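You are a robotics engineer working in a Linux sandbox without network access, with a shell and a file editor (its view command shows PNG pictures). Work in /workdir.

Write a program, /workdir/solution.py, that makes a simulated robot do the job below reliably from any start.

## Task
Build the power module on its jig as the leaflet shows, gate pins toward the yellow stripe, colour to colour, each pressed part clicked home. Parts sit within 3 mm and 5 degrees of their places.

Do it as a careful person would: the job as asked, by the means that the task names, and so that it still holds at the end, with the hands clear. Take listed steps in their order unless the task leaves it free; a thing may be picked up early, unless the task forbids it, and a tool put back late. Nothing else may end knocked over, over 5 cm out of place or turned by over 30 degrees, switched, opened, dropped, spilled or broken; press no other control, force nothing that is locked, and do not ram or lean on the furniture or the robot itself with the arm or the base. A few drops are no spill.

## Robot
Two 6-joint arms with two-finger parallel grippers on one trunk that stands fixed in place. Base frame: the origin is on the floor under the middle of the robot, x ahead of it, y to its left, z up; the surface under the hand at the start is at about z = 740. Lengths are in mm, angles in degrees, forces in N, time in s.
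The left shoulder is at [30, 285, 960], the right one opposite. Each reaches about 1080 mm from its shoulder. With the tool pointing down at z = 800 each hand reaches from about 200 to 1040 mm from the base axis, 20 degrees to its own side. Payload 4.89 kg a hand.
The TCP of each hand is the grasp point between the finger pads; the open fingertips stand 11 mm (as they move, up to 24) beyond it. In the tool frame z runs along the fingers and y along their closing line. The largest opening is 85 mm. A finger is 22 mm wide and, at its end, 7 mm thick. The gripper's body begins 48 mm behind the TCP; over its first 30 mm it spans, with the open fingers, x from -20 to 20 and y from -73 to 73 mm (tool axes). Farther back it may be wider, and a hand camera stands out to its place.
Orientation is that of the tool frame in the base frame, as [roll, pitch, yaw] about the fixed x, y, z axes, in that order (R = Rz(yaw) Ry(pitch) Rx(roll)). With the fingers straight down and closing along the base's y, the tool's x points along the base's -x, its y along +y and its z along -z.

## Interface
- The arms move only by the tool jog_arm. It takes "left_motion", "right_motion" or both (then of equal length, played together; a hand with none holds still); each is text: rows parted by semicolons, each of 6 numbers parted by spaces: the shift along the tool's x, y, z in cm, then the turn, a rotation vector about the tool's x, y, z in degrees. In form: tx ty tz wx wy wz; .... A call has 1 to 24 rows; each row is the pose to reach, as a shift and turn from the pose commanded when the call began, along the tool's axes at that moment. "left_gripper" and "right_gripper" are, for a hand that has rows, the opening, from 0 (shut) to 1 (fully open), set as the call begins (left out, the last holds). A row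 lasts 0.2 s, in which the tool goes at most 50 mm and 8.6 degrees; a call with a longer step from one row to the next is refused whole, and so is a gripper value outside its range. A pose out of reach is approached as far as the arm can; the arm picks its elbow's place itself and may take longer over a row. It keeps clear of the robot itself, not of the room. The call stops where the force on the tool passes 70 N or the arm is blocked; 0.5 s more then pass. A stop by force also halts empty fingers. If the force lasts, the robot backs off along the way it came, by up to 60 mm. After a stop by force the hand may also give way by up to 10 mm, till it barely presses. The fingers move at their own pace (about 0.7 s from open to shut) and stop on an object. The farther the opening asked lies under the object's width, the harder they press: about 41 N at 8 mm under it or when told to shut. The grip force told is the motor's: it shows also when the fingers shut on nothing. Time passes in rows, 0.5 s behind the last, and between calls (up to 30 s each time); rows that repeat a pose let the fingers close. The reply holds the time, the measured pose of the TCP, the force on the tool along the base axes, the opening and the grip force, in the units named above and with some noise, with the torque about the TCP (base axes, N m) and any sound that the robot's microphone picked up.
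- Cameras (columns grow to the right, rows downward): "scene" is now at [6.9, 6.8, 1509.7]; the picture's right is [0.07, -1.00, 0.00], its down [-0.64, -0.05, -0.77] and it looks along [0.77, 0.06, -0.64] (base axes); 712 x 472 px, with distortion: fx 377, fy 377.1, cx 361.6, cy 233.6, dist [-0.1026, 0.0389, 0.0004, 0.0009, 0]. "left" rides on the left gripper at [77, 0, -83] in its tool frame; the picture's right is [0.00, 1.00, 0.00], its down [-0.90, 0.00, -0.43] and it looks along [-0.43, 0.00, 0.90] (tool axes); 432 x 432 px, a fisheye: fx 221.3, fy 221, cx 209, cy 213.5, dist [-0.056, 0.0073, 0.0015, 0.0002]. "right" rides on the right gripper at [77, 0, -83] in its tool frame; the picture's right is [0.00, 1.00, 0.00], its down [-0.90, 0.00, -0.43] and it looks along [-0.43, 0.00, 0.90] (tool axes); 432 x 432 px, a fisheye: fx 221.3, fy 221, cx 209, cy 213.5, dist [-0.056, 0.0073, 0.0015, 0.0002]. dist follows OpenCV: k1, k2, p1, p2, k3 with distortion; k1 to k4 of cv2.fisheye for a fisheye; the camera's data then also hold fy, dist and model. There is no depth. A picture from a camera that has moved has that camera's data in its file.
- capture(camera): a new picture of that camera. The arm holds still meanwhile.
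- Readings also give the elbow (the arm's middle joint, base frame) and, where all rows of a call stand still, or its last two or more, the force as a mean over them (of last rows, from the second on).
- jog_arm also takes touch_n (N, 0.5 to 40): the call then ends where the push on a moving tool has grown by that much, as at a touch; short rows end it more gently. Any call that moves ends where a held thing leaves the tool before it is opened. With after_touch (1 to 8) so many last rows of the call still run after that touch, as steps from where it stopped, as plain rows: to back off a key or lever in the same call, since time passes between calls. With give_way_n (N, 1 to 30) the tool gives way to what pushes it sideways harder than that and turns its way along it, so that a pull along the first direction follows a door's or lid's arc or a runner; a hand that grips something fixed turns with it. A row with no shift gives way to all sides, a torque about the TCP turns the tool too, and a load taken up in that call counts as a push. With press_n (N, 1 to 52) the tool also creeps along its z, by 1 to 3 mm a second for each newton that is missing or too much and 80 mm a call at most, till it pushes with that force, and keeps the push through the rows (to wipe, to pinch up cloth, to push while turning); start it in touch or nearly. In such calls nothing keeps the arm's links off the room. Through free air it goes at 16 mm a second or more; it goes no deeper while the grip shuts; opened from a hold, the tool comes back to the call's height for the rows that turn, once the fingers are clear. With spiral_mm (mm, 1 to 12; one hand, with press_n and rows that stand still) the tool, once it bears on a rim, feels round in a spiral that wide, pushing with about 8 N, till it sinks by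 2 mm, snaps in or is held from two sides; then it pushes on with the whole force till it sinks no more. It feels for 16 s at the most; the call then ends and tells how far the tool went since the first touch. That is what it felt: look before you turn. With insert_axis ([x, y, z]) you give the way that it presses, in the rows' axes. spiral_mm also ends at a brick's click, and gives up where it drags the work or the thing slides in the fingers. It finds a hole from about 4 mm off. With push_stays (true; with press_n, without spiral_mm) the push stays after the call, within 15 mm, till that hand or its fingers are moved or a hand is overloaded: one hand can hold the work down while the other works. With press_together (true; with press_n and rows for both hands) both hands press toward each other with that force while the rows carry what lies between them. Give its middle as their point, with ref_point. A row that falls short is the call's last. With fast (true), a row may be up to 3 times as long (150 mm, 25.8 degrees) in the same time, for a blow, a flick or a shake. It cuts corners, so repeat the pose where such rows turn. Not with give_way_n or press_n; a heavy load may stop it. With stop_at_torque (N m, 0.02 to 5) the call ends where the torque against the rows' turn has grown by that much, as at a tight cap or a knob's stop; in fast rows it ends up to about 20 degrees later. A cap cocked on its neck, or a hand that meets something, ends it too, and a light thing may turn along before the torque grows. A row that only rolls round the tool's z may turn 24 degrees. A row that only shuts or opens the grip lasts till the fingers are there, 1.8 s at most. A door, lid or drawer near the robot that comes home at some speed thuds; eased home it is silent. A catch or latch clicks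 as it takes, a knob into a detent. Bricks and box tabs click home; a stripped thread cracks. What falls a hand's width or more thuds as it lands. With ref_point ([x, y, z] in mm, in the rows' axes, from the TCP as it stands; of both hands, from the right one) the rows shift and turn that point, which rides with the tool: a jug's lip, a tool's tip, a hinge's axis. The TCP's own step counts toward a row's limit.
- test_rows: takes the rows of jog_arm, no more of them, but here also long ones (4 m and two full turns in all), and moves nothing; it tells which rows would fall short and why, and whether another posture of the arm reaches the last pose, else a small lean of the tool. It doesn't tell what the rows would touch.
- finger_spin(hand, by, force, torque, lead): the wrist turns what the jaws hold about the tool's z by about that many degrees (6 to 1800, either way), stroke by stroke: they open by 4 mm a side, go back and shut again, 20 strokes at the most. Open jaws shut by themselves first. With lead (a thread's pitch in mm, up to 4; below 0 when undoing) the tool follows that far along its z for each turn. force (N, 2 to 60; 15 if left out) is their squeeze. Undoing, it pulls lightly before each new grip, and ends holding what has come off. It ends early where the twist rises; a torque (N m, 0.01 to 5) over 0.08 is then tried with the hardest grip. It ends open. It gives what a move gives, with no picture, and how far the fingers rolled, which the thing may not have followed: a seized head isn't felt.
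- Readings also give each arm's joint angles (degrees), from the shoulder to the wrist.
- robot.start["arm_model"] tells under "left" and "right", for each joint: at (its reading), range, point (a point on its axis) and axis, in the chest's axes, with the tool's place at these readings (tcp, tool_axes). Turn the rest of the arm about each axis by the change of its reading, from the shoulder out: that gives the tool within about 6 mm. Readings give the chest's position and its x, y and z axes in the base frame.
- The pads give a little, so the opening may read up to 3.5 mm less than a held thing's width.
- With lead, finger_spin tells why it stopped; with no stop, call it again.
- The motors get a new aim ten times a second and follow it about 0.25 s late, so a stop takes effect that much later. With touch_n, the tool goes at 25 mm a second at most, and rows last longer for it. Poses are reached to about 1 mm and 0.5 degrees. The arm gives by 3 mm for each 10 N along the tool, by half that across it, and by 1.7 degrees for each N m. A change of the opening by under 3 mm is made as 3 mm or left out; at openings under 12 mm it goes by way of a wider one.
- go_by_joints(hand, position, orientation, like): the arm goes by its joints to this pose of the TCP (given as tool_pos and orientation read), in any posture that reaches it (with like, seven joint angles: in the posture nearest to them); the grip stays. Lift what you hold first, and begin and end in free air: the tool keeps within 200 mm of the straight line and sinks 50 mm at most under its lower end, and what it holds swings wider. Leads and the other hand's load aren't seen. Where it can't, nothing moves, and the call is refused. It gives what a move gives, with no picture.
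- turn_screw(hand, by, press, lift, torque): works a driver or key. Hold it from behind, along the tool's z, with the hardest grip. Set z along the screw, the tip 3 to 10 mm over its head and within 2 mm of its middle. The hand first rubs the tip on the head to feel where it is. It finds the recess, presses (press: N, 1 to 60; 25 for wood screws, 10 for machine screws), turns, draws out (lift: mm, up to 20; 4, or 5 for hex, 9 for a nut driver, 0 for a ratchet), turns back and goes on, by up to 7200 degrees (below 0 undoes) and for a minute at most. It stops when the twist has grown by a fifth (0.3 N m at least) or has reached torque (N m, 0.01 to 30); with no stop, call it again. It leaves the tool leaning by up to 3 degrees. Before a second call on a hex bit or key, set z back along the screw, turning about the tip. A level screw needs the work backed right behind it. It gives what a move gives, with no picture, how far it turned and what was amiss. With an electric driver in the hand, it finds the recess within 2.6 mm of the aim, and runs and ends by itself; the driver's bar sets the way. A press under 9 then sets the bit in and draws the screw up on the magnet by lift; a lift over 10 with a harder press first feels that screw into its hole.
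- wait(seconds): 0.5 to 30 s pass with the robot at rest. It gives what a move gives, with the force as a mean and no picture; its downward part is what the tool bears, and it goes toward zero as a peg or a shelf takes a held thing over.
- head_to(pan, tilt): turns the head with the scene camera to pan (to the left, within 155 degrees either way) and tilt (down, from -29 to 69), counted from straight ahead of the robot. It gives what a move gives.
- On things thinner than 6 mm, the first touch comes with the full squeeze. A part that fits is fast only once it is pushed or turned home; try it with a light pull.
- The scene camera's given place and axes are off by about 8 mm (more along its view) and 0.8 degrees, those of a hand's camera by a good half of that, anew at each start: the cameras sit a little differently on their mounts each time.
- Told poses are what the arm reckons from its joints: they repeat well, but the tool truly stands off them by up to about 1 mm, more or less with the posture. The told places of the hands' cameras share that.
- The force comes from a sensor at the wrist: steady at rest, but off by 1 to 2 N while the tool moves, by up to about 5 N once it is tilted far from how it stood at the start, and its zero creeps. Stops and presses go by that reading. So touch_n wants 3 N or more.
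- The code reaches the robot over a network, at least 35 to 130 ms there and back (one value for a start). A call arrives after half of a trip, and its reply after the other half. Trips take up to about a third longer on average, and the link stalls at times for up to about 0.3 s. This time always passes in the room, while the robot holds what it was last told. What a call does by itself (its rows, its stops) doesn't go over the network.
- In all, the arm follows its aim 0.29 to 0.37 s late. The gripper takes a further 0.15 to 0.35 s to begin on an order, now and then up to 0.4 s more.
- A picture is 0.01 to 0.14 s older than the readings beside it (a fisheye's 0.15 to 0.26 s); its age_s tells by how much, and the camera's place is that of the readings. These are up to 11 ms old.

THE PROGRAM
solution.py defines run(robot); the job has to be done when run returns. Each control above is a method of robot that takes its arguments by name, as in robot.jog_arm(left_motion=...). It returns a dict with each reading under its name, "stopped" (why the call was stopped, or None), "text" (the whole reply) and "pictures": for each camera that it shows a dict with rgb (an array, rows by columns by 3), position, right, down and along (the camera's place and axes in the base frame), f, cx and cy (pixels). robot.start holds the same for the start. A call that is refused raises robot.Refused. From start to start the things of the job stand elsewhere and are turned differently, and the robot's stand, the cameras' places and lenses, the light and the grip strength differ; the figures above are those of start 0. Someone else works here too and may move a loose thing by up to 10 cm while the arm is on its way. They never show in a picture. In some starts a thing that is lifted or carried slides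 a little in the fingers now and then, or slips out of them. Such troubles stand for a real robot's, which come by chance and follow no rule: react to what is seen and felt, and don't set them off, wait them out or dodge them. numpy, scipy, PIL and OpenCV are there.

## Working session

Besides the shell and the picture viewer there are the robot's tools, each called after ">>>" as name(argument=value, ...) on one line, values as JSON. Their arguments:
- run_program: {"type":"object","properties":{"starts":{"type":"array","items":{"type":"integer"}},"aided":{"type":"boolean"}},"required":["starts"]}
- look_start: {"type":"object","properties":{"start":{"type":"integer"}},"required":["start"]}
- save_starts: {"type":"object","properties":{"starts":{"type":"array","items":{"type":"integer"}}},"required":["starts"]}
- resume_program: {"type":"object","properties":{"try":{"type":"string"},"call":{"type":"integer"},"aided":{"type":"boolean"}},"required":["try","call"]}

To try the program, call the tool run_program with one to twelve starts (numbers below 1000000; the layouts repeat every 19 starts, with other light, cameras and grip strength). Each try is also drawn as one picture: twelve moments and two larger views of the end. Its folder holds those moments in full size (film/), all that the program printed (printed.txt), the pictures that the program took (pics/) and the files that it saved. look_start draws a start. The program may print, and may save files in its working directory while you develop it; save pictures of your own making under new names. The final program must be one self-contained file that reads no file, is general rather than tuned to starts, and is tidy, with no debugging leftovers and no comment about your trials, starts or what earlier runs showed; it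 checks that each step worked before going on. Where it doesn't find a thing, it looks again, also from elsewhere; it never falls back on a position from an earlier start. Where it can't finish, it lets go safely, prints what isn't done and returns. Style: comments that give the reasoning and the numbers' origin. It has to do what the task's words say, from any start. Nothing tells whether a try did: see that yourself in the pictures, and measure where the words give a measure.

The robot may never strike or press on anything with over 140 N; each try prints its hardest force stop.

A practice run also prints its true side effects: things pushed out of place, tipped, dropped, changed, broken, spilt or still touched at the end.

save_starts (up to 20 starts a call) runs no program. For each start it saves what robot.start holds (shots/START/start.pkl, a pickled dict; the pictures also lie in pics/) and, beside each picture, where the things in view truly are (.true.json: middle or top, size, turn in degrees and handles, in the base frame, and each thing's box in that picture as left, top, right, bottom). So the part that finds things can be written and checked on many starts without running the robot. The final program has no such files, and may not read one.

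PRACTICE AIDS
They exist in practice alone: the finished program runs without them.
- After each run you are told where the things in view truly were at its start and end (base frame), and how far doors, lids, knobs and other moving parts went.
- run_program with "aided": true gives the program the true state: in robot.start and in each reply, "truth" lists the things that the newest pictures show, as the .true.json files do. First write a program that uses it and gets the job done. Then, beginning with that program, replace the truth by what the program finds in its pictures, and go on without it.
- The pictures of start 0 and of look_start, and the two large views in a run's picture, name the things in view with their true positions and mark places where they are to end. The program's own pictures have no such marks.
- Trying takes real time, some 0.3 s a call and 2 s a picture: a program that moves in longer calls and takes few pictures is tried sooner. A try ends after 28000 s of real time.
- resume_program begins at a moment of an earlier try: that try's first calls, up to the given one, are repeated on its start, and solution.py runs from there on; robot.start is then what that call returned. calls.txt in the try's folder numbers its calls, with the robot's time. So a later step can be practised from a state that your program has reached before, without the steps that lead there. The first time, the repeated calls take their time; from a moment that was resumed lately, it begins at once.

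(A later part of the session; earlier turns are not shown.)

```bash
cd /workdir; cat src/i_job.py
```

```text
# ---------------------------------------------------------------------------------------------- the job

# The leaflet's steps in their order.
SEATS = ([Seat(BASEPLATE, 0, 0, BED_Z, 22, 5, -4, (0, 0, 5)), Seat(FRAME, 0, 0, FRAME_Z, 19, 1, 1, (0, -16, 18))]
         + [Seat(BUSHING, *POSTS[i], FLOOR_Z, 17, 6.5, 11, (0, 0, 18), 1) for i in (0, 3, 1, 2)]
         + [Seat(SUBSTRATE, x, BAY_Y, FLOOR_Z, 16, 9, 19, (0, LUG_Y, 37)) for x in BAYS]
         + [Seat(kind, x, BAY_Y, 29, 10, 7, 12, (0, 0, 38), 1) for kind, x in zip(TERMINALS, (-TERMINAL_X, TERMINAL_X))]
         + [Seat(HEADER, x, HEADER_Y, 29, 10, 5.5, 11.5, (0, 12.5, 19), 1) for x in BAYS]
         + [Seat(LID, 0, LID_Y, FRAME_TOP, 21, 9, 1.2, (0, -8, 6), 1)]
         + [Seat(kind, x, BAY_Y + LUG_Y, LID_TOP, 15, 10, 7, (0, 0, 19), 1) for kind, x in zip(COVERS, BAYS)]
         + [Seat(BAR, 0, HEADER_Y, 48, 8, 4.5, 3, (0, 0, 12), 1)])


class Builder:
    def __init__(self, robot):
        self.hands = [Hand(robot, 'left'), Hand(robot, 'right')]
        self.scene = Scene()
        self.move = None            # the last one begun
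        self.doubted = np.zeros(3)  # where a part last failed to show under the hand

    # Looking

    def park(self, hand):
        rest = shift(520, hand.sign * 620, 960) @ POINTING_DOWN
        if distance(hand.T, rest) > 20:
            hand.travel(rest, self.scene.obstacles())

    def use(self, hand):
        """Only one arm is over the bench at a time."""
        for other in self.hands:
            if other is not hand:
                self.park(other)

    def look(self, hand):
        view = hand.view(*hand.photograph())
        return self.scene.balanced(view, [Body(hand.load.shape, hand.T @ hand.load.T)] if hand.load else [])

    def hover(self, hand, point, reach, opening=20.0, bound_for=None):
        """Bring a camera over a point, as steeply as the arm can, and turned to suit the pose that comes next."""
        self.use(hand)
        obstacles = self.scene.obstacles()
        for slant in range(0, 49, 8):
            poses = hand.sight_poses(np.r_[point[:2], BENCH_Z], reach + slant, slant)
            gap, lowest = hand.room(poses, obstacles, (opening,))
            poses = poses[(gap > 10) & (lowest > TRAVEL_HEIGHT + 2)]
            if len(poses) > 3:
                effort = hand.effort(poses) + (0 if bound_for is None else 1.5 * hand.effort(poses, bound_for))
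                return hand.travel(poses[np.argmin(effort)], obstacles, opening)
        raise Setback('the %s hand cannot look at %s' % (hand.side, np.round(point[:2])))

    def sweep(self, stagger=0):
        """Pictures of the whole strip of bench that the arms can reach.  Each shows some 180 mm around."""
        shots = []
        for hand, columns in zip(self.hands, ((50, 300, 550), (-450, -200))):
            for x, y in [(735, y) for y in columns] + [(955, y) for y in columns[::-1]]:
                self.hover(hand, (x, y + stagger), 285)
                shots.append((hand, hand.photograph()))
        return shots

    def get_bearings(self):
        """Find the jig, calibrate both cameras on it, and chart the bench with all parts."""
        scene, shots = self.scene, self.sweep()
        scene.module = [Body(JIG, find_jig([scene.balanced(hand.view(*shot)) for hand, shot in shots]))]
        for hand in self.hands[::-1]:
            self.use(hand)
            views = []
            for goal in calibration_poses(hand, scene.module[0].T, scene.obstacles()):
                hand.travel(goal, scene.obstacles())
                views.append(self.look(hand))
            scene.module[0].T = calibrate(hand, views, scene.module[0].T)
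        views = [scene.balanced(hand.view(*shot)) for hand, shot in shots]
        scene.chart(views)
        scene.recognise(views, [view.eye for view in views], 200)

    def search(self, kind):
        """Look for a missing part: around the places where things were lost, then all over the bench."""
        scene = self.scene
        places = [(x + dx, y + dy) for x, y in scene.hints[::-1] for dx, dy in ((0, 0), (-70, 70), (-70, -70))]
        places += [(x, y + stagger) for stagger in (0, 125) for y in range(-450, 551, 250) for x in (735, 955)]
        scene.hints = []
        for point in map(np.array, places):
            if not scene.missing(kind):
                return
            hand = self.hands[int(point[1] < -50)]
            self.hover(hand, np.clip(point, (650, -520), (955, 620)), 260)
            view = self.look(hand)
            scene.update(view, view.eye, 190)
        if scene.missing(kind):
            raise Setback('a %s is nowhere to be seen' % kind.name)

    # Moving a part

    def plan(self, parts, seat):
        """Of these parts the one that needs the fewest moves, and its first move."""
        planners = [Planner(self.scene, self.hands, part, seat) for part in parts]
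        for stops in range(4):
            for planner in planners:
                move = planner.first_move(planner.part.T, stops)
                if move:
                    dbg('plan', seat.kind.name, 'stops', stops, move.hand.side, 'w', move.grip.width, 'lean', lean_of(planner.part.T @ move.grasp),
                        lean_of(move.target @ move.grasp), 'to', move.target[:3, 3], 'merit', move.merit, len(planner.known))
                    return planner.part, move
        self.scene.strays = []
        raise Setback('no way was found to take the %s' % seat.kind.name)

    def inspect(self, part, move):
        """Look at a part from close above; returns it as it is found there, and the view."""
        kind, place = part.shape, part.middle
        self.hover(move.hand, place, 190 if kind.large else 162, move.opening, part.T @ move.grasp)
        view = self.look(move.hand)
        self.scene.update(view, place, 75)
        found = [body for body in self.scene.loose if body.shape is kind and np.linalg.norm(body.middle - place) < 25]
        if not found:
            self.scene.hints.append(place[:2])
            raise Setback('the %s is no longer where it was' % kind.name)
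        return min(found, key=lambda body: np.linalg.norm(body.middle - place)), view

    def above(self, hand, goal, opening):
        """The pose straight over `goal` at which the hand and its load are at the height for travelling."""
        lowest = hand.room(goal[None], self.scene.obstacles(), (opening,), hand.load, -90)[1][0]
        return raised(goal, max(0, TRAVEL_HEIGHT + 2 - lowest))

    def confirm(self, part, top_view, view):
        """Refine a part's pose by a second view, from over the grasp; is it still there, and does it lie that way?"""
        kind, others = part.shape, [body for body in self.scene.bodies if body is not part]
        flats = [Flat(v, part.middle, kind.radius + 35, 1.0 + kind.large) for v in (top_view, view)]
        steep = view.eye[2] - BENCH_Z > 0.5 * np.linalg.norm(view.eye - part.middle)
        judged = [self.scene.judge(kind, T, flats[:1 + steep], others) for T in [part.T] + part.rivals * int(steep)]
        merit, _, best = max(judged, key=lambda entry: entry[0])
        misread = merit > judged[0][0] + 0.08
        part.T = (best if misread else judged[0][2]).T
        evidence = fit(part, [view], others, HELD_FAST, reaches=(2.5,))[1] + flats[1].likeness(part)
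        dbg('hover fit', steep, np.array([j[0] for j in judged]), evidence, part.middle)
        if (misread or evidence < 0.85) and np.linalg.norm(part.middle - self.doubted) > 1.5:
            self.doubted = part.middle      # if it is found at this very place again, that is believed
            raise Setback('the %s does not lie as it seemed to' % kind.name)

    def pick(self, part, move, top_view):
        hand, scene, kind = move.hand, self.scene, part.shape
        hand.travel(self.above(hand, part.T @ move.grasp, move.grip.width), scene.obstacles(), move.opening)
        self.confirm(part, top_view, self.look(hand))
        goal = part.T @ move.grasp
        touched = hand.feel(raised(goal, 12)) or hand.feel(goal, 2.5)
        dbg('at grasp', touched, (inverse(goal) @ hand.T)[:3, 3], rotation_vector(inverse(goal) @ hand.T))
        if distance(hand.T, goal) > 3:
            raise Setback('a finger met something on its way to the %s' % kind.name)
        self.take(part, move)
        scene.loose.remove(part)
        if part.T[2, 3] > BENCH_Z + 8 and kind.large:
            scene.props.append(plain_block(raised(part.T, BENCH_Z - part.T[2, 3]), *(kind.high - kind.low)[:2], 12))

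    def take(self, part, move):
        """Shut the fingers on a part.  The pads give, so the opening may read 3.5 mm less than its width."""
        hand = move.hand
        hand.grip(0)
        if not max(1.0, move.grip.width - 3.5) < hand.opening < move.grip.width + 1.5:
            dbg('opening', hand.opening)
            hand.grip(move.opening)
            raise Setback('the fingers did not close on the %s as they should' % part.shape.name)
        hand.load = Body(part.shape, centred(inverse(hand.T) @ part.T, move))

    def set_down(self, move, target):
        hand, scene = move.hand, self.scene
        goal = target @ inverse(hand.load.T)
        hand.travel(self.above(hand, goal, hand.opening), scene.obstacles())
        touched = hand.feel(raised(goal, 9)) or hand.feel(raised(goal, -3), 1.2)
        dbg('set down', touched, hand.T[2, 3] - goal[2, 3], hand.force)
        scene.loose.append(Body(hand.load.shape, target))
        scene.props = [prop for prop in scene.props if not overlap(prop, scene.loose[-1])]
        hand.load = None
        hand.grip(opening_for(move.grip, 3))

    # Fitting a part

    def locate_module(self, view, held=()):
        """Set the module where this view shows it, which takes out the error of this arm in this posture."""
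        module = self.scene.module
        T, quality = fit(module[0], [view], [*self.scene.bodies, *held], FLAT,
                         riders=[body for body in module[1:] if body.shape.large])
        change = T @ np.linalg.inv(module[0].T)
        dbg('module', quality, T[:3, 3] - module[0].T[:3, 3], heading_of(T) - heading_of(module[0].T))
        if quality < 0.5:
            raise Setback('the module does not look as it should')
        for body in module:
            body.T = change @ body.T
        return change

    def locate_load(self, hand, view):
        """A long part may have slid or tipped between the pads, which tells at its ends."""
        held = Body(hand.load.shape, hand.T @ hand.load.T)
        spread = (2, 0, 4, 0, 0, 0) if held.shape is BAR else (5, 1, 8, 1, 5, 2)    # the bar is too thin to show a tilt
        T, quality = max((fit(held, [view], self.scene.bodies, spread, hand.T[:3, :3], reaches)
                          for reaches in ((2.5, 1.5), (8, 4, 2.5, 1.5))),
                         key=lambda found: found[1] - distance(found[0], held.T) / 100)
        dbg('in hand', quality, (inverse(hand.T) @ T)[:3, 3] - hand.load.T[:3, 3], rotation_vector(inverse(hand.T) @ T @ inverse(hand.load.T)))
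        if quality < 0.5:
            raise Setback('the %s is not in the fingers as it was taken' % held.shape.name)
        hand.load.T = inverse(hand.T) @ T

    def insert(self, move, seat):
        """Bring the held part into its seat, with a light push only."""
        hand, scene, kind = move.hand, self.scene, seat.kind
        for _ in range(2):
            hand.travel(raised(move.target, seat.entry + 9) @ inverse(hand.load.T), scene.obstacles())
            view = self.look(hand)
            if kind.large:
                self.locate_load(hand, view)
            move.target = self.locate_module(view, [Body(kind, hand.T @ hand.load.T)]) @ move.target
            goal = move.target @ inverse(hand.load.T)

            def state(tag):
                P = inverse(scene.module[0].T @ seat.offset) @ hand.T @ hand.load.T
                dbg('  ', tag, P[:3, 3], 'F', hand.force, 'o', hand.opening)

            hand.go(raised(goal, seat.entry + 8))
            hand.feel(raised(goal, -5), 1.5)
            state('feel')
            if hand.T[2, 3] - goal[2, 3] > seat.slack:
                reply = hand.jog([hand.aim] * 3, press_n=9, spiral_mm=3)
                state('spiral ' + ' | '.join(extra(reply))[42:75])
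            if -3.5 < hand.T[2, 3] - goal[2, 3] < seat.slack or hand.clicks > move.clicks:
                return
        raise Setback('the %s does not go into its seat' % kind.name)

    def press_home(self, move, seat):
        """Push on the part with shut fingertips, since it would slide between the pads; tells if it is home."""
        hand = move.hand
        yaws = (90, 270) if seat.kind is HEADER else ANY_TURN       # the fingers' flat side passes beside its pins
        goals = np.array([move.target @ shift(*seat.top) @ turn(Z, yaw) @ POINTING_DOWN @ shift(0, 0, -fingertip(0))
                          for yaw in yaws])
        gap = hand.room(goals, self.scene.obstacles(without=move.placed), (0,))[0]
        goal = goals[np.argmin(hand.effort(goals) - 60 * np.clip(gap, 0, 4) + 999 * (gap < 0))]
        hand.go(raised(hand.aim, max(0, BENCH_Z + 100 - hand.T[2, 3])))
        hand.go(raised(goal, hand.aim[2, 3] - goal[2, 3]), 0, rest=3)
        for force, aside in ((30, 0), (50, 0.8), (50, -0.8)) if seat.clicks else ((6, 0), (15, 0)):
            spot_ = shift(*aside * move.target[:3, 1]) @ goal
            hand.go(raised(spot_, 12), rest=1)
            touched = hand.feel(raised(spot_, -4), 2)
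            before = hand.T[2, 3] - goal[2, 3]
            if touched and before < seat.slack:
                hand.jog([hand.aim] * 8, press_n=force)
            height = hand.T[2, 3] - goal[2, 3]
            dbg('   press', force, touched, before, height, hand.force, hand.opening, gap, 'clicks', hand.clicks - move.clicks)
            hand.go(raised(hand.aim, 30))
            if touched and abs(height) < 1.8 and hand.clicks >= move.clicks + seat.clicks:
                return True
        return False

    def recover(self, move):
        """Get back to empty hands, high over the bench.  A part that is still held goes back to where it was."""
        for hand in self.hands:
            if hand.load and hand.holds:
                self.set_down(move, move.source)
            elif hand.load:
                self.scene.hints.append((hand.T @ hand.load.T)[:2, 3])
                hand.load = None
            hand.go(raised(hand.aim, max(0, BENCH_Z + 110 - hand.T[2, 3])))

    def advance(self, seat):
        """One pick and place toward filling a seat."""
        scene = self.scene
        for kind in KINDS:
            if scene.missing(kind) and (scene.hints or kind is seat.kind):
                self.search(kind)
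        part, move = self.plan([body for body in scene.loose if body.shape is seat.kind], seat)
        for _ in range(2):
            hand = move.hand
            part, view = self.inspect(part, move)
            part, move = self.plan([part], seat)
            if move.hand is hand:
                break
        self.move, move.source, move.clicks = move, part.T, move.hand.clicks
        self.pick(part, move, view)
        if not move.final:
            return self.set_down(move, move.target)
        self.insert(move, seat)
        move.placed, move.hand.load = Body(seat.kind, move.target), None
        scene.module.append(move.placed)
        move.hand.grip(opening_for(move.grip, 2.5))

    def fit_part(self, seat):
        self.move = None
        for _ in range(12):
            try:
                if not (self.move and self.move.placed):
                    self.advance(seat)
                if self.move.placed:
                    home = self.press_home(self.move, seat)
                    dbg('HOME', home)
                    return
            except Setback as setback:
                print(setback)
                self.recover(self.move)
        raise Setback('gave up')


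def centred(T, move):
    """A held part's pose in the tool's frame, once the pads have drawn it to their middle and squared it."""
    line = apply(pose(T[:3, :3]), move.grip.line)
    line *= np.sign(line[1])
    middle = apply(T, move.grip.middle)
    return nudged(T, np.r_[0, -middle[1], 0, np.degrees(np.cross(line, Y))], middle)
```

```bash
cd /workdir; cat src/e_arm.py
```

```text
# ---------------------------------------------------------------------------------------------- arms

# The arm's build, read off the joint axes in robot.start['arm_model'].
SHOULDER = np.array([60.0, 420.0, 960.0])       # of the left arm; the right one is its mirror image
UPPER_ARM, FOREARM, SIDE_STEP, WRIST_STEP, HAND_LENGTH = 425.0, 392.0, 134.0, 100.0, 242.0
WRIST_RADIUS = 72.0             # the housings of the wrist joints, with 5 mm to spare
WIDEST = 85.0
ROW_LENGTH, ROW_TURN, ROW_COUNT = 44.0, 7.6, 24     # a little under the limits of jog_arm
POINTING_DOWN = turn(Y, 180)
TOUCH = 3.5                     # the force sensor is off by up to 2 N while the tool moves
TRAVEL_HEIGHT = 46.0            # the tallest loose part is 38 mm high, and may not be where it was last seen


class Hand:
    """One arm with its gripper and its camera."""

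    def __init__(self, robot, side):
        self.robot, self.side, self.sign = robot, side, 1 if side == 'left' else -1
        self.shoulder = SHOULDER * (1, self.sign, 1)
        self.limits = np.delete(np.array(robot.start['arm_model'][side]['range']), 2, 0)
        self.limits[2, 0], self.limits[4] = 9, (25, 155)    # near a straight elbow or wrist, small moves need fast joints
        self.clicks = 0                     # how many have been heard while this hand moved
        self.read(robot.start)
        self.aim = self.T                   # the commanded pose, from which the rows of a call count
        self.mounts = [inverse(self.T) @ told_pose(robot.start['pictures'][side])]
        self.mount = self.mounts[0]         # the camera in the tool's frame, as told
        self.mount_error = np.eye(4)        # from the told camera to the true one
        self.load = None                    # the held part, in the tool's frame
        self.holds = False                  # whether the fingers still have it

    def read(self, reply):
        rotation = Rotation.from_euler('xyz', reply[self.side + '_orientation'], degrees=True).as_matrix()
        self.T = pose(rotation, reply[self.side + '_tool_pos'])
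        self.opening = max(0.0, min(WIDEST, reply[self.side + '_opening']))
        self.force = np.array(reply.get(self.side + '_mean force', reply[self.side + '_force']), float)
        self.clicks += len(re.findall('snap|click', str(reply.get('heard', ''))))
        if reply.get('heard'): dbg('heard', reply['heard'])

    # Kinematics, for arrays of tool poses

    def posture(self, poses):
        """Joint angles (elbow up), the degrees left to the nearest limit, and the middles of the wrist's housings."""
        side, along, across = self.sign, poses[:, :3, 2], poses[:, :3, 0]
        wrist = poses[:, :3, 3] - HAND_LENGTH * along
        away = wrist - self.shoulder
        heading = np.arctan2(away[:, 1], away[:, 0]) \
            + side * np.arcsin(SIDE_STEP / np.maximum(np.hypot(away[:, 0], away[:, 1]), SIDE_STEP))
        ahead = np.c_[np.cos(heading), np.sin(heading), 0 * heading]
        outward = side * np.cross(Z, ahead)
        dip = np.arctan2(-np.sum(along * ahead, 1), -along[:, 2])
        step = np.cos(dip)[:, None] * ahead - np.sin(dip)[:, None] * Z
        knee = wrist - WRIST_STEP * step
        radius, height = np.sum((knee - self.shoulder) * ahead, 1), knee[:, 2] - self.shoulder[2]
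        span = np.hypot(radius, height)
        elbow = np.arccos(np.clip((span ** 2 - UPPER_ARM ** 2 - FOREARM ** 2) / (2 * UPPER_ARM * FOREARM), -1, 1))
        lift = np.arctan2(radius, height) - np.arctan2(FOREARM * np.sin(elbow), UPPER_ARM + FOREARM * np.cos(elbow))
        swing = np.arccos(np.clip(-np.sum(along * outward, 1), -1, 1))
        roll = side * np.arctan2(np.sum(np.cross(step, across) * along, 1), -np.sum(step * across, 1))
        joints = np.degrees(np.c_[-side * heading, lift, elbow, lift + elbow - dip, swing, roll])
        leeway = np.minimum(joints - self.limits[:, 0], self.limits[:, 1] - joints).min(1)
        # The wrist also keeps away from the trunk and from where the other arm rests; 5 mm count as a degree.
        leeway = np.minimum(leeway, np.minimum(side * wrist[:, 1] + 350, wrist[:, 0] - 380) / 5)
        return joints, leeway, np.stack([wrist, knee, knee + SIDE_STEP * outward], 1)

    def orientation(self, joints):
        """The tool's orientations for an array of joint angles."""
        side = self.sign
        angles = np.c_[-side * joints[:, 0], joints[:, 1] + joints[:, 2] - joints[:, 3], side * joints[:, 4]]
        flange = np.array([[-1, 0, 0], [0, 0, -side], [0, -side, 0]])
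        return Rotation.from_euler('ZYX', angles, degrees=True).as_matrix() @ flange \
            @ Rotation.from_euler('z', -side * joints[:, 5:], degrees=True).as_matrix()

    def room(self, poses, obstacles, openings, load=None, leeway=5.0):
        """For each pose: the least gap to the obstacles (negative if out of reach), and the hand's least height.

        The pads are meant to come near the bench, so its gap counts only for the rest of the arm.
        """
        _, left_over, housings = self.posture(poses)
        possible = left_over > leeway
        gap, lowest = np.full(len(poses), -1.0), np.zeros(len(poses))
        if possible.any():
            poses, housings = poses[possible], housings[possible]
            rows = hand_rows(min(openings), max(openings))
            count = len(rows)
            own = Blocks(rows + block_rows([load] if load else []) + [((0, 0, 0), np.eye(3), (0, 0, 0), WRIST_RADIUS)] * 3)
            middles = np.einsum('nij,mj->nmi', poses[:, :3, :3], own.middles) + poses[:, None, :3, 3]
            middles[:, -3:] = housings
            axes = poses[:, None, :3, :3] @ own.axes
            heights = middles[..., 2] - np.sum(np.abs(axes[:, :, 2]) * own.halves, -1) - own.radii - BENCH_Z
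            arm_heights = np.c_[heights[:, 2:count], heights[:, -3:]].min(1)
            gap[possible] = np.minimum(gaps(middles, axes, own.halves, own.radii, obstacles), arm_heights)
            lowest[possible] = heights.min(1)
        return gap, lowest

    def path(self, start, goal, timing=1.0):
        """Poses on the straight line, four to a row.  The wrist's joints turn evenly, or late or early."""
        ends = self.posture(np.array([start, goal]))[0]
        rows = max(1, math.ceil(distance(start, goal) / ROW_LENGTH), math.ceil(angle_between(start, goal) / ROW_TURN))
        while True:
            share = np.linspace(0, 1, 4 * rows + 1)[:, None]
            turned = share ** timing if timing >= 1 else 1 - (1 - share) ** (1 / timing)
            poses = np.tile(np.eye(4), (len(share), 1, 1))
            poses[:, :3, 3] = start[:3, 3] + share * (goal[:3, 3] - start[:3, 3])
            poses[:, :3, :3] = self.orientation(ends[0] + turned * (ends[1] - ends[0]))
            if all(angle_between(a, b) < ROW_TURN for a, b in zip(poses[::4], poses[4::4])):
                return poses
            rows += 1

    # Moves

    def jog(self, poses, opening=None, **options):
        """One call of jog_arm."""
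        steps = [inverse(self.aim) @ T for T in poses]
        options[self.side + '_motion'] = '; '.join(
            ' '.join('%.4f' % value for value in (*step[:3, 3] / 10, *rotation_vector(step))) for step in steps)
        if opening is not None:
            options[self.side + '_gripper'] = min(1.0, max(0.0, opening / WIDEST))
        reply = self.robot.jog_arm(**options)
        self.read(reply)
        # The commanded pose is not told.  The arm stops up to half a millimetre beside it, anew at each move, so
        # only a third of what is amiss is taken over; all of it after a stop or a press, which reset that pose.
        amiss = inverse(poses[-1]) @ self.T
        share = 1 if reply['stopped'] or 'press_n' in options or distance(poses[-1], self.T) > 2.5 else 1 / 3
        self.aim = poses[-1] @ shift(*share * amiss[:3, 3]) @ turn(rotation_vector(amiss), share)
        self.holds = bool(self.load) and self.opening > 1 and 'left the tool' not in str(reply['stopped'])
        if self.load and not self.holds:
            raise Setback('the %s slipped out of the fingers' % self.load.shape.name)
        return reply

    def follow(self, poses, opening=None):
        """Move through free air."""
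        for first in range(0, len(poses), ROW_COUNT):
            reply = self.jog(poses[first:first + ROW_COUNT], opening)
            if reply['stopped'] or 'out of reach' in reply['text']:
                raise Setback('the %s arm stopped on its way: %s' % (self.side, reply['stopped'] or 'out of reach'))

    def go(self, goal, opening=None, rest=0):
        """Move straight to a pose, and stay there for `rest` rows."""
        self.follow([*self.path(self.aim, goal)[4::4], *[goal] * rest], opening)

    def feel(self, goal, pace=5.0):
        """Move to a nearby pose by `pace` mm a row; tells whether something was touched on the way."""
        start, count = self.aim, math.ceil(distance(self.aim, goal) / pace + 1e-6)
        change = np.r_[goal[:3, 3] - start[:3, 3], rotation_vector(goal @ inverse(start))]
        poses = [nudged(start, change * min(1, row / count), start[:3, 3]) for row in range(1, count + 2)]
        return any(self.jog(poses[first:first + ROW_COUNT], touch_n=TOUCH)['stopped']
                   for first in range(0, len(poses), ROW_COUNT))

    def grip(self, opening):
        self.jog([self.aim], opening)

    def route(self, start, goal, obstacles, openings):
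        """The lowest way across that is clear, as the poses between going straight up and straight down."""
        for height in BENCH_Z + np.arange(70, 330, 12):
            ends = [raised(T, max(0, height - T[2, 3])) for T in (start, goal)]
            for timing in (1, 2, 0.5):
                poses = self.path(*ends, timing)
                gap, lowest = self.room(poses, obstacles, openings, self.load, 0)
                if gap.min() > 8 and lowest.min() > TRAVEL_HEIGHT:
                    return poses
                if gap.min() >= 0:
                    break           # it is within reach, so only more height can help
        return None

    def travel(self, goal, obstacles, opening=None):
        """Go up, across and down.  The opening changes on the way across."""
        openings = (self.opening, self.opening if opening is None else opening)
        poses = self.route(self.T, goal, obstacles, openings)
        if poses is None:
            raise Setback('the %s arm has no clear way' % self.side)
        if distance(self.T, poses[0]) > 2:
            self.go(poses[0])
        if distance(poses[-1], goal) > 2:
            self.follow(poses[4::4], opening)
            self.go(goal, rest=1)
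        else:
            self.follow([*poses[4::4], goal, goal], opening)

    # Pictures

    def photograph(self):
        """A picture and the opening.  The camera's told pose has less noise than the tool's, so it replaces it."""
        picture = self.robot.capture(camera=self.side)['pictures'][self.side]
        self.mounts.append(inverse(self.T) @ told_pose(picture))
        mean = np.mean(self.mounts, 0)
        self.mount = pose(Rotation.from_matrix(mean[:3, :3]).as_matrix(), mean[:3, 3])
        self.T = told_pose(picture) @ inverse(self.mount)
        return picture, self.opening

    def view(self, picture, opening):
        told = told_pose(picture)
        return View(picture, told @ self.mount_error, told @ inverse(self.mount), opening)

    def sight_poses(self, point, reach, slant, bearing=0.0, pitch=0.0):
        """Tool poses, all round the line of sight, that put the camera `reach` away from a point.

        The line is `slant` off the vertical, toward the shoulder or `bearing` beside it.  The fingers are parallel
        to it, or turned by `pitch` about their closing line, which brings the point nearer to the picture's middle.
        """
        line = turn(apply(turn(Z, bearing), unit(np.cross(Z, self.shoulder - point))), slant)
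        poses = np.array([line @ turn(Z, yaw) @ POINTING_DOWN @ turn(Y, pitch) for yaw in range(0, 360, 15)])
        poses[:, :3, 3] = point + reach * line[:3, 2] - poses[:, :3, :3] @ (self.mount @ self.mount_error)[:3, 3]
        return poses

    def effort(self, poses, start=None):
        """How far the joints have to turn to these poses."""
        joints = self.posture(np.concatenate([[self.T if start is None else start], poses]))[0]
        return np.abs(joints[1:] - joints[0]).max(1)
```

```bash
cd /workdir; cat src/h_plan.py; cat src/d_room.py
```

```text
# ---------------------------------------------------------------------------------------------- planning

STEEPEST = 61.0                 # the hand leans no further than this: its wrist would meet the bench
LEAST_GAP = 1.0


class Seat:
    """A part's place in the module, in the jig's frame."""

    def __init__(self, kind, x, y, z, entry, slack, floor, top, clicks=0):
        self.kind, self.offset = kind, shift(x, y, z)
        self.entry = entry          # how far above its place the part can first touch the module
        self.slack = slack          # a part that has sunk to this height is in
        self.floor = floor          # the fingertips stay above this height of the part
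        self.top = np.array(top)    # the point of the part that the fingertips push on
        self.clicks = clicks        # how often it clicks as it goes home


def floor_of(T, spare):
    """The bench as a plane in a part's own frame, `spare` higher: the normal, and the level along it."""
    return (*T[2, :3].round(3), round(BENCH_Z - T[2, 3] + spare, 1))


@functools.lru_cache(maxsize=400)
def grasps(kind, grip, floors, steepest):
    """Tool poses, in the part's frame, that take it by a grip and keep the fingertips above each floor.

    The closing line stays level.  Only for a plate, which has no other grip to offer when it lies far away,
    may it slope.  Returns the poses and their merits, the best first.
    """
    normals, levels = np.array(floors)[:, :3], np.array(floors)[:, 3]
    poses, merits = [], []
    slopes_ = (0, -6, 6, -12, 12, -18, 18) if kind.large and min(steepest) > 45 else (0,)
    for angle, slope in itertools.product(np.arange(-60, 61, 7.5), slopes_):
        along = apply(turn(grip.line, angle), -unit(normals[0] - grip.line * (normals[0] @ grip.line)))
        leans = np.degrees(np.arccos(np.clip(-normals @ along, -1, 1)))
        if np.abs(normals @ grip.line).max() > 0.1 or np.any(leans > steepest):
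            continue
        across = np.cross(grip.line, along)
        u, v = grip.face @ along, grip.face @ across
        lag = grip.width / 2 * abs(math.sin(math.radians(slope)))       # one fingertip is behind the other
        for offset in grip.offsets:
            corners = grip.middle + np.outer((offset - 11, offset + 11), across)
            deepest = min(np.min((levels - corners @ normals.T) / (normals @ along)) - 1.5 * lag,
                          u[np.abs(v - offset) <= 11].max(initial=-99) + 4 + lag,
                          np.min((kind.corners - grip.middle) @ along) + 34 + 99 * kind.large)
            for depth in (deepest, deepest - 4):
                held = (np.abs(v - offset) <= 11) & (u < depth - lag) & (u > depth - 36)
                share = held.sum() / min(len(u), 130)
                if share > 0.2:
                    merit = 3 * min(share, 0.7) - 0.08 * abs(offset if kind.large else v[held].mean()) ** 0.9 \
                        - 0.02 * abs(offset) - 0.1 * (deepest - depth) - np.sum(leans ** 2) / 3000 - 0.15 * abs(slope)
                    T = pose(np.c_[across, grip.line, along], grip.middle + offset * across) @ turn(X, slope) \
                        @ shift(0, 0, depth - fingertip(grip.width))
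                    poses += [T, T @ turn(Z, 180)]
                    merits += [merit] * 2
    order = np.argsort(merits, kind='stable')[::-1]
    return np.array(poses).reshape(-1, 4, 4)[order], np.array(merits)[order]


class Move:
    """One pick and place: `grasp` is the tool in the part's frame, `target` where the part is to go."""

    def __init__(self, hand, grip, spare, grasp, target, merit, final=False):
        self.hand, self.grip, self.grasp, self.target, self.merit, self.final = hand, grip, grasp, target, merit, final
        self.opening = opening_for(grip, spare)
        self.source = None          # where the part was taken from
        self.clicks = 0             # how many the hand had heard by then
        self.placed = None          # the part, once it has been let go in its seat


def opening_for(grip, spare):
    """An opening that leaves `spare` on either side.  Under 12 mm the fingers would go by way of a wider one."""
    return max(14.0, grip.width + 2 * spare)


class Planner:
    """Finds the first of the fewest moves that bring a loose part into its seat.

    The last move takes the part from above, so that the push goes straight along the fingers.  The moves
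    before it set the part down on a free spot: nearer, turned, upright, or within the other hand's reach.
    """

    def __init__(self, scene, hands, part, seat):
        self.scene, self.hands, self.part, self.kind, self.seat = scene, hands, part, part.shape, seat
        self.targets = [scene.module[0].T @ seat.offset @ turn(Z, angle) for angle in self.kind.turns]
        self.obstacles = scene.obstacles(without=part)
        self.known = {}

    def comfort(self, hand, poses, openings, load=None):
        """A merit for the room around each pose; minus infinity where the hand cannot go there and leave."""
        gap = hand.room(poses, self.obstacles, openings, load)[0]
        leeway = np.minimum(hand.posture(poses)[1], hand.posture(raised(poses, 55))[1] + 3)
        return np.where((gap > LEAST_GAP) & (leeway > 5), -1.2 / np.clip(gap, 1, 12) - 4 / np.clip(leeway, 5, 25), -np.inf)

    def picks(self, hand, grip, T, poses, merits, count):
        """The best grasps that can be taken at pose T: (grasps, merits, spare room beside the pads)."""
        for spare in (4.5, 2.5):
            total = merits + self.comfort(hand, T @ poses, (grip.width, opening_for(grip, spare))) + 0.2 * spare
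            best = [i for i in np.argsort(-total)[:count] if np.isfinite(total[i])]
            if best:
                return poses[best], total[best], spare
        return poses[:0], merits[:0], 0

    def seatings(self, floor):
        """For each hand and grip, the grasps that fit at the seat.  The hand leans only if it has to."""
        if floor not in self.known:
            for steepest in (1, 16, 31):
                self.known[floor] = found = []
                for hand, grip, target in itertools.product(self.hands, self.kind.grips, self.targets):
                    poses, merits = grasps(self.kind, grip, (floor, (0, 0, 1, self.seat.floor)), (steepest,) * 2)
                    if len(poses) and not grip.for_carrying:
                        merits = merits + self.comfort(hand, target @ poses, (grip.width, opening_for(grip, 2.5)))
                        # The camera should hang over the module, not beyond its end.
                        eyes = apply(inverse(self.scene.module[0].T), (target @ poses @ hand.mount)[:, :3, 3])
                        merits -= np.maximum(np.abs(eyes[:, 0]) - 90, 0) / 60
                        fits = np.isfinite(merits)
                        if fits.any():
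                            found.append((hand, grip, target, poses[fits], merits[fits]))
                if found:
                    break
        return self.known[floor]

    def insertion(self, T):
        if T[2, 2] < 0.9:
            return None
        moves = []
        for hand, grip, target, poses, merits in self.seatings(floor_of(T, 0.7)):
            poses, merits, spare = self.picks(hand, grip, T, poses, merits, 1)
            moves += [Move(hand, grip, spare, grasp, target, merit, True) for grasp, merit in zip(poses, merits)]
        return max(moves, key=lambda move: move.merit, default=None)

    def spots(self):
        """Free places on the bench, roomy ones near the way from the part to the module first."""
        points = np.array([(x, y, BENCH_Z) for x in range(640, 941, 12) for y in range(-520, 621, 12)])
        local = np.einsum('fij,nfi->nfj', self.obstacles.axes, points[:, None] - self.obstacles.middles)
        free = np.linalg.norm(local - np.clip(local, -self.obstacles.halves, self.obstacles.halves), axis=-1).min(1)
        edge = np.array([self.scene.inside(point) for point in points])
        way = np.linalg.norm(points - self.part.middle, axis=1) + np.linalg.norm(points - self.targets[0][:3, 3], axis=1)
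        merit = np.minimum(free, self.kind.radius + 45) + np.minimum(edge, 90) / 3 - way / 20 \
            - np.maximum(points[:, 0] - 760, 0) / 8
        merit[(free < min(self.kind.radius, 30) + 8) | (edge < 45)] = -np.inf
        chosen = []
        while len(chosen) < 12 and np.isfinite(merit.max()):
            chosen.append(points[merit.argmax()])
            merit[np.linalg.norm(points - chosen[-1], axis=1) < 55] = -np.inf
        return chosen

    def transfers(self, T, spot, rest):
        """The best move from pose T to each of a dozen ways of resting on a spot."""
        targets = np.array([self.kind.resting(rest, *spot[:2], yaw) for yaw in range(0, 360, 30)])
        free = np.array([self.scene.fits(Body(self.kind, target), self.obstacles) for target in targets])
        best = {}
        for hand, grip in itertools.product(self.hands, self.kind.grips):
            key = (hand, grip, T.tobytes(), rest.tobytes())
                floors = (floor_of(T, 0.7), floor_of(targets[0], 1.2 - 9 * (T[2, 3] > BENCH_Z + 8 and self.kind.large)))
                self.known[key] = self.picks(hand, grip, T, *grasps(self.kind, grip, floors, (STEEPEST,) * 2), 40)
            poses, merits, spare = self.known[key]
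            if len(poses) and free.any():
                placed = (targets[free][:, None] @ poses).reshape(-1, 4, 4)
                total = merits + self.comfort(hand, placed, (grip.width, opening_for(grip, 3))).reshape(-1, len(poses))
                total -= hand.effort(placed, T @ poses[0]).reshape(total.shape) / 500 + 0.5 * grip.for_carrying
                for index, row in zip(np.flatnonzero(free), total):
                    if np.isfinite(row.max()) and (index not in best or row.max() > best[index].merit):
                        best[index] = Move(hand, grip, spare, poses[row.argmax()], targets[index], row.max())
        return list(best.values())

    def first_move(self, T, stops, spots=None):
        """The best first move from pose T if the part is set down `stops` times, with the merit of the whole way."""
        key = (T.tobytes(), stops)
        if key not in self.known and len(self.known) < 1500:       # a hopeless search must come to an end
            self.known[key] = self.insertion(T) if stops == 0 else None
            lying = pose(turn(Z, -heading_of(T))[:3, :3] @ T[:3, :3])
            rests = [UPRIGHT] if stops == 1 else [lying if T[2, 2] > -0.9 else ON_FRONT]
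            for spot, rest in itertools.product((spots or self.spots) if stops else [], rests):
                moves = []
                for move in self.transfers(T, spot, rest):
                    after = self.first_move(move.target, stops - 1, [spot] + self.spots[:4])
                    if after:
                        move.merit += after.merit - 0.3 * (after.hand is not move.hand)
                        moves.append(move)
                if moves:
                    self.known[key] = max(moves, key=lambda move: move.merit)
                    break
        return self.known.get(key)
# ---------------------------------------------------------------------------------------------- clearance

FAR = 30.0                      # gaps wider than this are not told apart


class Blocks:
    """Boxes with rounded edges, as arrays; a ball is a box of no size."""

    def __init__(self, rows):
        self.middles, self.axes, self.halves, self.radii = (np.array(column, float) for column in zip(*rows))


def block_rows(bodies, radius=0.0):
    return [(apply(body.T, (solid.low + solid.high) / 2), body.T[:3, :3], (solid.high - solid.low) / 2, radius)
            for body in bodies for solid in body.shape.solids if not solid.mark]


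def gaps(middles, axes, halves, radii, fixed):
    """The least gap to the `fixed` blocks for each of several placings of a set of moving blocks.

    Near pairs are tested along the separating axes of two boxes, which never overstates a gap.
    """
    local = np.einsum('fij,nmfi->nmfj', fixed.axes, middles[:, :, None] - fixed.middles)
    outside = local - np.clip(local, -fixed.halves, fixed.halves)
    n, m, f = np.nonzero(np.linalg.norm(outside, axis=-1) < (np.linalg.norm(halves, axis=1) + radii + FAR)[:, None])
    own, other = axes[n, m], fixed.axes[f]
    crossed = np.cross(own.transpose(0, 2, 1)[:, :, None], other.transpose(0, 2, 1)[:, None]).reshape(-1, 9, 3)
    lines = unit(np.concatenate([own.transpose(0, 2, 1), other.transpose(0, 2, 1), crossed,
                                 np.einsum('pij,pj->pi', other, outside[n, m, f])[:, None]], 1))
    gap = (np.abs(lines @ (middles[n, m] - fixed.middles[f])[..., None]) - np.abs(lines @ own) @ halves[m, :, None]
           - np.abs(lines @ other) @ fixed.halves[f, :, None])[..., 0].max(1, initial=0) - radii[m] - fixed.radii[f]
    result = np.full(len(middles), FAR)
    np.minimum.at(result, n, gap)
    return result


def hand_rows(narrow, wide):
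    """The room, in tool axes, that a hand takes while its opening changes between two values.

    The two pads come first.  The sizes are from the robot's data and from the hand camera's view of its fingers.
    """
    tip, rows = fingertip(narrow), []
    for breadth, thickness, back, front, spare in ((11, 7.3, tip - 38, tip, 0), (11, 12, tip - 38, tip - 11, 1),
                                                   (17, 30, -48, tip - 38, 2)):
        for side in (-1, 1):
            inner, outer = narrow / 2, wide / 2 + thickness
            rows.append(((0, side * (inner + outer) / 2, (back + front) / 2), np.eye(3),
                         (breadth, (outer - inner) / 2, (front - back) / 2), spare))
    rows.append(((0, 0, -70), np.eye(3), (18, 60 + 0.14 * wide, 20), 3))            # links
    rows.append(((0, 0, -150), np.eye(3), (0, 0, 40), 47))                          # body and force sensor
    rows.append(((62, 0, -95), np.eye(3), (20, 0, 0), 22))                          # camera on its bracket
    return rows
```

```bash
cd /workdir; cat src/g_scene.py; cat src/a_head.py; cat src/f_calibration.py
```

```text
# ---------------------------------------------------------------------------------------------- the bench

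def plain_block(T, length, width, height):
    return Body(Shape([box(0, 0, length, width, 0, height, None)], spacing=1e4), T)


def easel_block(x, y, yaw, width):
    """The leaflet on its stand, from the middle of its lower edge.  It leans back by 28 degrees; 24 are assumed."""
    return plain_block(shift(x, y, BENCH_Z) @ turn(Z, yaw) @ turn(Y, 24) @ shift(20, 0, 0), 40, width, 360)


def overlap(a, b):
    """Whether the middle of either body lies over the other."""
    return any(cv2.pointPolygonTest(cv2.convexHull(apply(p.T, p.shape.corners)[:, :2].astype(np.float32)),
                                    tuple(q.middle[:2]), True) > -2 for p, q in ((a, b), (b, a)))


class Scene:
    """What is known to stand on the bench."""

    def __init__(self):
        # Until they are seen, the bench and the leaflet are taken to bound the strip that the arms can work in.
        self.outline = np.array([(630, -520), (1000, -520), (1000, 620), (630, 620)], np.float32)
        self.easel = easel_block(1000, 0, 0, 1600)
        self.module = []            # the jig and the parts seated on it
        self.loose = []             # parts that are still to be fitted
        self.props = []             # the blocks that the flat parts lay on
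        self.strays = []            # whatever else was seen
        self.hints = []             # places where a part was lost

    @property
    def bodies(self):
        return self.module + self.loose + self.props

    def obstacles(self, without=None):
        return Blocks(block_rows([b for b in self.bodies + self.strays + [self.easel] if b is not without]))

    def missing(self, kind):
        return kind.count - sum(body.shape is kind for body in self.module + self.loose)

    def inside(self, point):
        """How far a point lies inside the bench's outline."""
        return cv2.pointPolygonTest(self.outline, tuple(map(float, point[:2])), True)

    def fits(self, body, obstacles):
        """Whether a part could be set down there, clear of the rest and of the bench's edges."""
        own = Blocks(block_rows([body]))
        return gaps(own.middles[None], own.axes[None], own.halves, own.radii, obstacles)[0] > 6 \
            and min(self.inside(corner) for corner in apply(body.T, body.shape.solids[0].corners)) > 15

    def balanced(self, view, held=()):
        return view.balance(self.bodies + [self.easel, *held], (self.outline.min(0), self.outline.max(0)))

    def flat(self, view, middle, reach, step, hiding=()):
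        """A flattened view of the bench alone, without the module and the furniture."""
        flat = Flat(view, middle, reach, step, [self.easel, *self.module, *self.props, *hiding])
        on_bench = np.zeros_like(flat.valid)
        cv2.fillConvexPoly(on_bench, np.round((self.outline - flat.low) / step).astype(np.int32), 1)
        flat.valid *= on_bench
        return flat

    def chart(self, views):
        """Find the bench's outline and the leaflet from where the views show bare bench."""
        step, middle, reach = 4.0, np.array([900.0, 0.0]), 900
        seen = bare = False
        for view in views:
            flat = Flat(view, middle, reach, step)
            near = (flat.valid > 0) & (np.linalg.norm(flat.points[..., :2] - view.eye[:2], axis=-1) < 270)
            seen = seen | near
            bare = bare | (near & (cv2.erode((flat.misfit('bench') < 2).astype(np.uint8), np.ones((3, 3))) > 0))
        _, labels, stats, _ = cv2.connectedComponentsWithStats(bare.astype(np.uint8), connectivity=4)
        bare = labels == 1 + stats[1:, 4].argmax()
        bench = flat.points[bare, :2]
        centre, size, angle = cv2.minAreaRect(bench.astype(np.float32))
        self.outline = cv2.boxPoints((centre, (size[0] + 16, size[1] + 16), angle))     # with its white rim
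        # The leaflet is what is left beyond the jig when all that is narrower than 70 mm has been rubbed out.
        covered = seen & ~bare & (flat.points[..., 0] > self.module[0].middle[0] + 70) \
            & (flat.points[..., 1] > bench[:, 1].min() + 20) & (flat.points[..., 1] < bench[:, 1].max() - 20)
        covered = cv2.morphologyEx(covered.astype(np.uint8), cv2.MORPH_OPEN, np.ones((17, 17)))
        count, labels, stats, _ = cv2.connectedComponentsWithStats(covered)
        if count > 1:
            leaflet = labels == 1 + stats[1:, 4].argmax()
            rows = np.flatnonzero(leaflet.any(1))
            y, x = flat.points[rows, 0, 1], flat.points[0, leaflet[rows].argmax(1), 0] + step
            slope = np.median((x[25:] - x[:-25]) / (y[25:] - y[:-25])) if len(y) > 25 else 0.0
            offset = np.median(x - slope * y)
            ends = y[np.abs(x - slope * y - offset) < 14][[0, -1]]
            self.easel = easel_block(offset + slope * ends.mean(), ends.mean(), -math.degrees(math.atan(slope)),
                                     np.ptp(ends) + 30)

    def recognise(self, views, middles, reach, expected=()):
        """Add the missing parts that the views show around their middles, the large ones first."""
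        for large in (True, False):
            kinds = [kind for kind in KINDS if kind.large == large and self.missing(kind) > 0]
            flats = [self.flat(view, middle, reach + 90 * large, (view.eye[2] - BENCH_Z) / 230 * (1 + large), self.loose)
                     for view, middle in zip(views, middles)] if kinds else []
            for kind in kinds:
                seeds = [(flat, seed) for flat in flats for seed in flat.seeds(kind)]
                candidates = []
                for flat, seed in sorted(seeds, key=lambda pair: np.linalg.norm(pair[1] - pair[0].view.eye[:2])):
                    if not any(rivals[0][1] > 0.55 and np.linalg.norm(
                            flat.cells(apply(rivals[0][2], kind.middle)) * flat.step + flat.low - seed) < kind.radius
                               for rivals, _ in candidates):
                        candidates.append((flat.match(kind, seed), flat))
                for rivals, source in sorted(candidates, key=lambda pair: -pair[0][0][1]):
                    _, share, T = rivals[0]
                    if share > 0.3 and self.missing(kind) > 0 and not any(overlap(Body(kind, T), b) for b in self.loose):
                        body, quality = self.closest_fit(kind, rivals, source, expected)
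                        if share + quality > 0.85:
                            self.loose.append(body)
                            for flat in flats:
                                flat.hide(body)

    def judge(self, kind, T, flats, others):
        """Fit a pose to these views: a merit for its edges, colours and marks; the edges' share; the body."""
        body = Body(kind, T)
        body.T, quality = fit(body, [flat.view for flat in flats], others, FLAT)
        return quality + np.mean([flat.likeness(body) / 2 + shading(body, flat.view) / 4 for flat in flats]), quality, body

    def closest_fit(self, kind, rivals, flat, expected):
        """The best of the poses that fill the part's outline; a near tie goes to the pose that was expected."""
        judged = []
        for area, _, T in rivals:
            if area > 0.65 * rivals[0][0]:
                merit, quality, body = self.judge(kind, T, [flat], self.bodies)
                known = any(b.shape is kind and b.T[:3, 2] @ T[:3, 2] > 0.9 and distance(b.T, T) < 5 for b in expected)
                judged.append((merit + area / rivals[0][0] + 0.25 * known, quality, body))
                dbg('  rival', kind.name, rivals[0][1], area / rivals[0][0], quality, merit, known + 0, body.middle, heading_of(body.T), body.T[2, :3])
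        best, quality, body = max(judged, key=lambda entry: entry[0])
        body.rivals = [other.T for merit, _, other in judged if other is not body and merit > best - 0.5]
        return body, quality

    def update(self, view, middle, reach):
        """Take in a view: parts near its middle are found anew, parts that are gone are dropped, the rest is noted."""
        step = (view.eye[2] - BENCH_Z) / 230
        flat = self.flat(view, middle, reach + 40, step)
        expected = list(self.loose)
        for body in expected:
            near = np.linalg.norm(body.middle[:2] - middle[:2]) < (25 if body.shape.large else 60)
            if flat.in_sight(body) > 0.55 and (near or flat.likeness(body) < 0.2):
                if body.shape is HEADER and body.T[2, 2] > 0.9:
                    # From above, its top shines as light as its shadow: only its edges tell where it stands.
                    body.T, quality = fit(body, [view], self.bodies, FLAT, reaches=(6, 4, 2.5, 1.5))
                    dbg('tracked', quality)
                    if quality > 0.55:
                        continue
                self.loose.remove(body)
        self.recognise([view], [middle], reach, expected)
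        self.strays = [stray for stray in self.strays
                       if flat.in_sight(stray) < 0.5 and not any(overlap(stray, body) for body in self.loose)]
        for body in self.loose:
            flat.hide(body)
        beside = cv2.erode(flat.valid, np.ones((round(20 / step),) * 2)) == 0       # where known things cast shadows
        odd = (flat.misfit('bench') > 3.5) & (flat.valid > 0) & ~(beside & (flat.misfit('black') < 3))
        odd = cv2.morphologyEx(odd.astype(np.uint8), cv2.MORPH_OPEN, np.ones((round(6 / step),) * 2))
        for contour in cv2.findContours(odd, cv2.RETR_EXTERNAL, cv2.CHAIN_APPROX_SIMPLE)[0]:
            (x, y), (length, width), angle = cv2.minAreaRect((contour * step + flat.low).astype(np.float32))
            if length * width > 60 and self.inside((x, y)) > 12:
                dbg('stray', x, y, length, width)
                self.strays.append(plain_block(shift(x, y, BENCH_Z) @ turn(Z, angle), length + 2, width + 2, 38))

"""Build the power module on its jig.

The hand cameras are calibrated on the jig and on their own fingertips.  Every part is found by matching a
small solid model to the pictures.  A part that lies on its side, or that the inserting hand cannot take
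as it is, is first set down upright on a free spot of the bench.  Each part is then looked at in the hand,
put in under force control, pressed till it clicks, and checked in a picture.

Lengths are in mm, angles in degrees, forces in N.  A pose is a 4 x 4 matrix.
"""
import functools
import itertools
import math
import re

import cv2
import numpy as np
from scipy.optimize import least_squares
from scipy.spatial.transform import Rotation

BENCH_Z = 740.0                 # height of the bench top, from the robot's data
X, Y, Z = np.eye(3)


class Setback(Exception):
    """A step did not go as planned; the caller looks again and plans anew."""


# ---------------------------------------------------------------------------------------------- poses

def unit(v):
    return v / np.maximum(np.linalg.norm(v, axis=-1, keepdims=True), 1e-12)


def pose(rotation=np.eye(3), position=(0, 0, 0)):
    result = np.eye(4)
    result[:3, :3], result[:3, 3] = rotation, position
    return result


def shift(x, y, z):
    return pose(position=(x, y, z))


def turn(axis, degrees=1.0):
    """The pose that turns about `axis` by its length times `degrees`."""
    return pose(cv2.Rodrigues(np.radians(degrees) * np.asarray(axis, float))[0])


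def inverse(T):
    return pose(T[:3, :3].T, -T[:3, :3].T @ T[:3, 3])


def apply(T, points):
    return points @ T[:3, :3].T + T[:3, 3]


def rotation_vector(T):
    return Rotation.from_matrix(T[:3, :3]).as_rotvec(degrees=True)


def angle_between(A, B):
    return math.degrees(math.acos(np.clip((np.sum(A[:3, :3] * B[:3, :3]) - 1) / 2, -1, 1)))


def distance(A, B):
    return float(np.linalg.norm(A[:3, 3] - B[:3, 3]))


def nudged(T, change, pivot):
    """T shifted by change[:3] and turned by the rotation vector change[3:] about the point `pivot`."""
    return shift(*(pivot + change[:3])) @ turn(change[3:]) @ shift(*-pivot) @ T


def raised(T, height):
    return shift(0, 0, height) @ T


def lean_of(T):
    """Angle between the vertical and the z line of a pose."""
    return math.degrees(math.acos(min(1.0, abs(T[2, 2]))))


def heading_of(T):
    """The direction on the bench of a pose's x, or of its z if the x stands upright."""
    line = T[:3, 0] if abs(T[2, 0]) < 0.7 else T[:3, 2]
    return math.degrees(math.atan2(line[1], line[0]))
# ---------------------------------------------------------------------------------------------- calibration

def find_jig(views):
    """The jig's pose, roughly, from whichever view shows most of it."""
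    found = []
    for view in views:
        flat = Flat(view, view.eye, 330, 3.0)
        found += [flat.match(JIG, seed)[0] for seed in flat.seeds(JIG)]
    if not found or max(share for _, share, _ in found) < 0.3:
        raise Setback('the jig is not in sight')
    return max(found, key=lambda match: match[0])[2]


def calibration_poses(hand, jig, obstacles, count=8):
    """Views of the jig that differ as much as can be, since only turns tell where the camera sits."""
    point = apply(jig, np.array([0, 0, BED_Z]))
    poses = np.concatenate([hand.sight_poses(point, reach, slant, bearing, 12)[::2] for reach, slant, bearing in
                            [(170, 0, 0)] + [(195, 26, bearing) for bearing in range(0, 360, 45)] + [(210, 38, 0)]])
    gap, lowest = hand.room(poses, obstacles, (hand.opening,))
    poses = poses[(gap > 15) & (lowest > TRAVEL_HEIGHT + 10)]
    chosen = [poses[np.argmin(poses[:, 2, 2])]]
    while len(chosen) < count:
        chosen.append(max(poses, key=lambda T: min(angle_between(T, other) + 2 * np.degrees(
            np.linalg.norm(T[:3, 2] - other[:3, 2])) for other in chosen)))
    rolls = hand.posture(np.array([hand.T] + chosen))[0][:, 5]
    return [chosen[i] for i in np.argsort(rolls[1:] * (1 if rolls[0] < 0 else -1))]


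def calibrate(hand, views, jig):
    """Set the error of the camera's mount so that all views agree on the jig; returns the jig's pose."""
    sightings = []
    for view in views:
        flat = Flat(view, jig[:3, 3], 220, 2.0)
        body = Body(JIG, flat.match(JIG, jig[:2, 3], slack=24)[0][2])
        body.T, quality = fit(body, [view], [], FREE, reaches=(8, 5, 2.5, 1.5))
        if quality > 0.5:
            sightings.append(Edges(view, body, [], 1.5))
    if len(sightings) < 4:
        raise Setback('the %s camera sees too little of the jig' % hand.side)

    def unpacked(values):
        placed = nudged(jig, np.r_[values[6:8], BENCH_Z - jig[2, 3], 0, 0, values[8]], jig[:3, 3])
        return shift(*values[:3]) @ turn(values[3:6]), placed, values[9:].reshape(-1, 3)

    def residuals(values):
        # The arm's own error, which changes with its posture, is a small shift of each view: 0.3 mm of it
        # weighs like a dozen edge points a third of a pixel off.
        error, placed, slips = unpacked(values)
        return np.concatenate([edges.residuals(placed, shift(*slip) @ edges.view.T @ error)
                               for edges, slip in zip(sightings, slips)] + [3.5 * slips.ravel()])

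    for reach in (4, 2.5, None):        # a view that went astray by itself is drawn back by the others
        values = least_squares(residuals, np.zeros(9 + 3 * len(sightings)), loss='soft_l1', f_scale=0.5, xtol=1e-3).x
        error, jig, slips = unpacked(values)
        hand.mount_error = hand.mount_error @ error
        for view in views:
            view.T = view.T @ error
        if reach:
            sightings = [Edges(view, Body(JIG, jig), [], reach) for view in views]
    dbg('cal', hand.side, hand.mount_error[:3, 3], rotation_vector(hand.mount_error), jig[:3, 3], 'slips', slips.std(0))
    return jig
```

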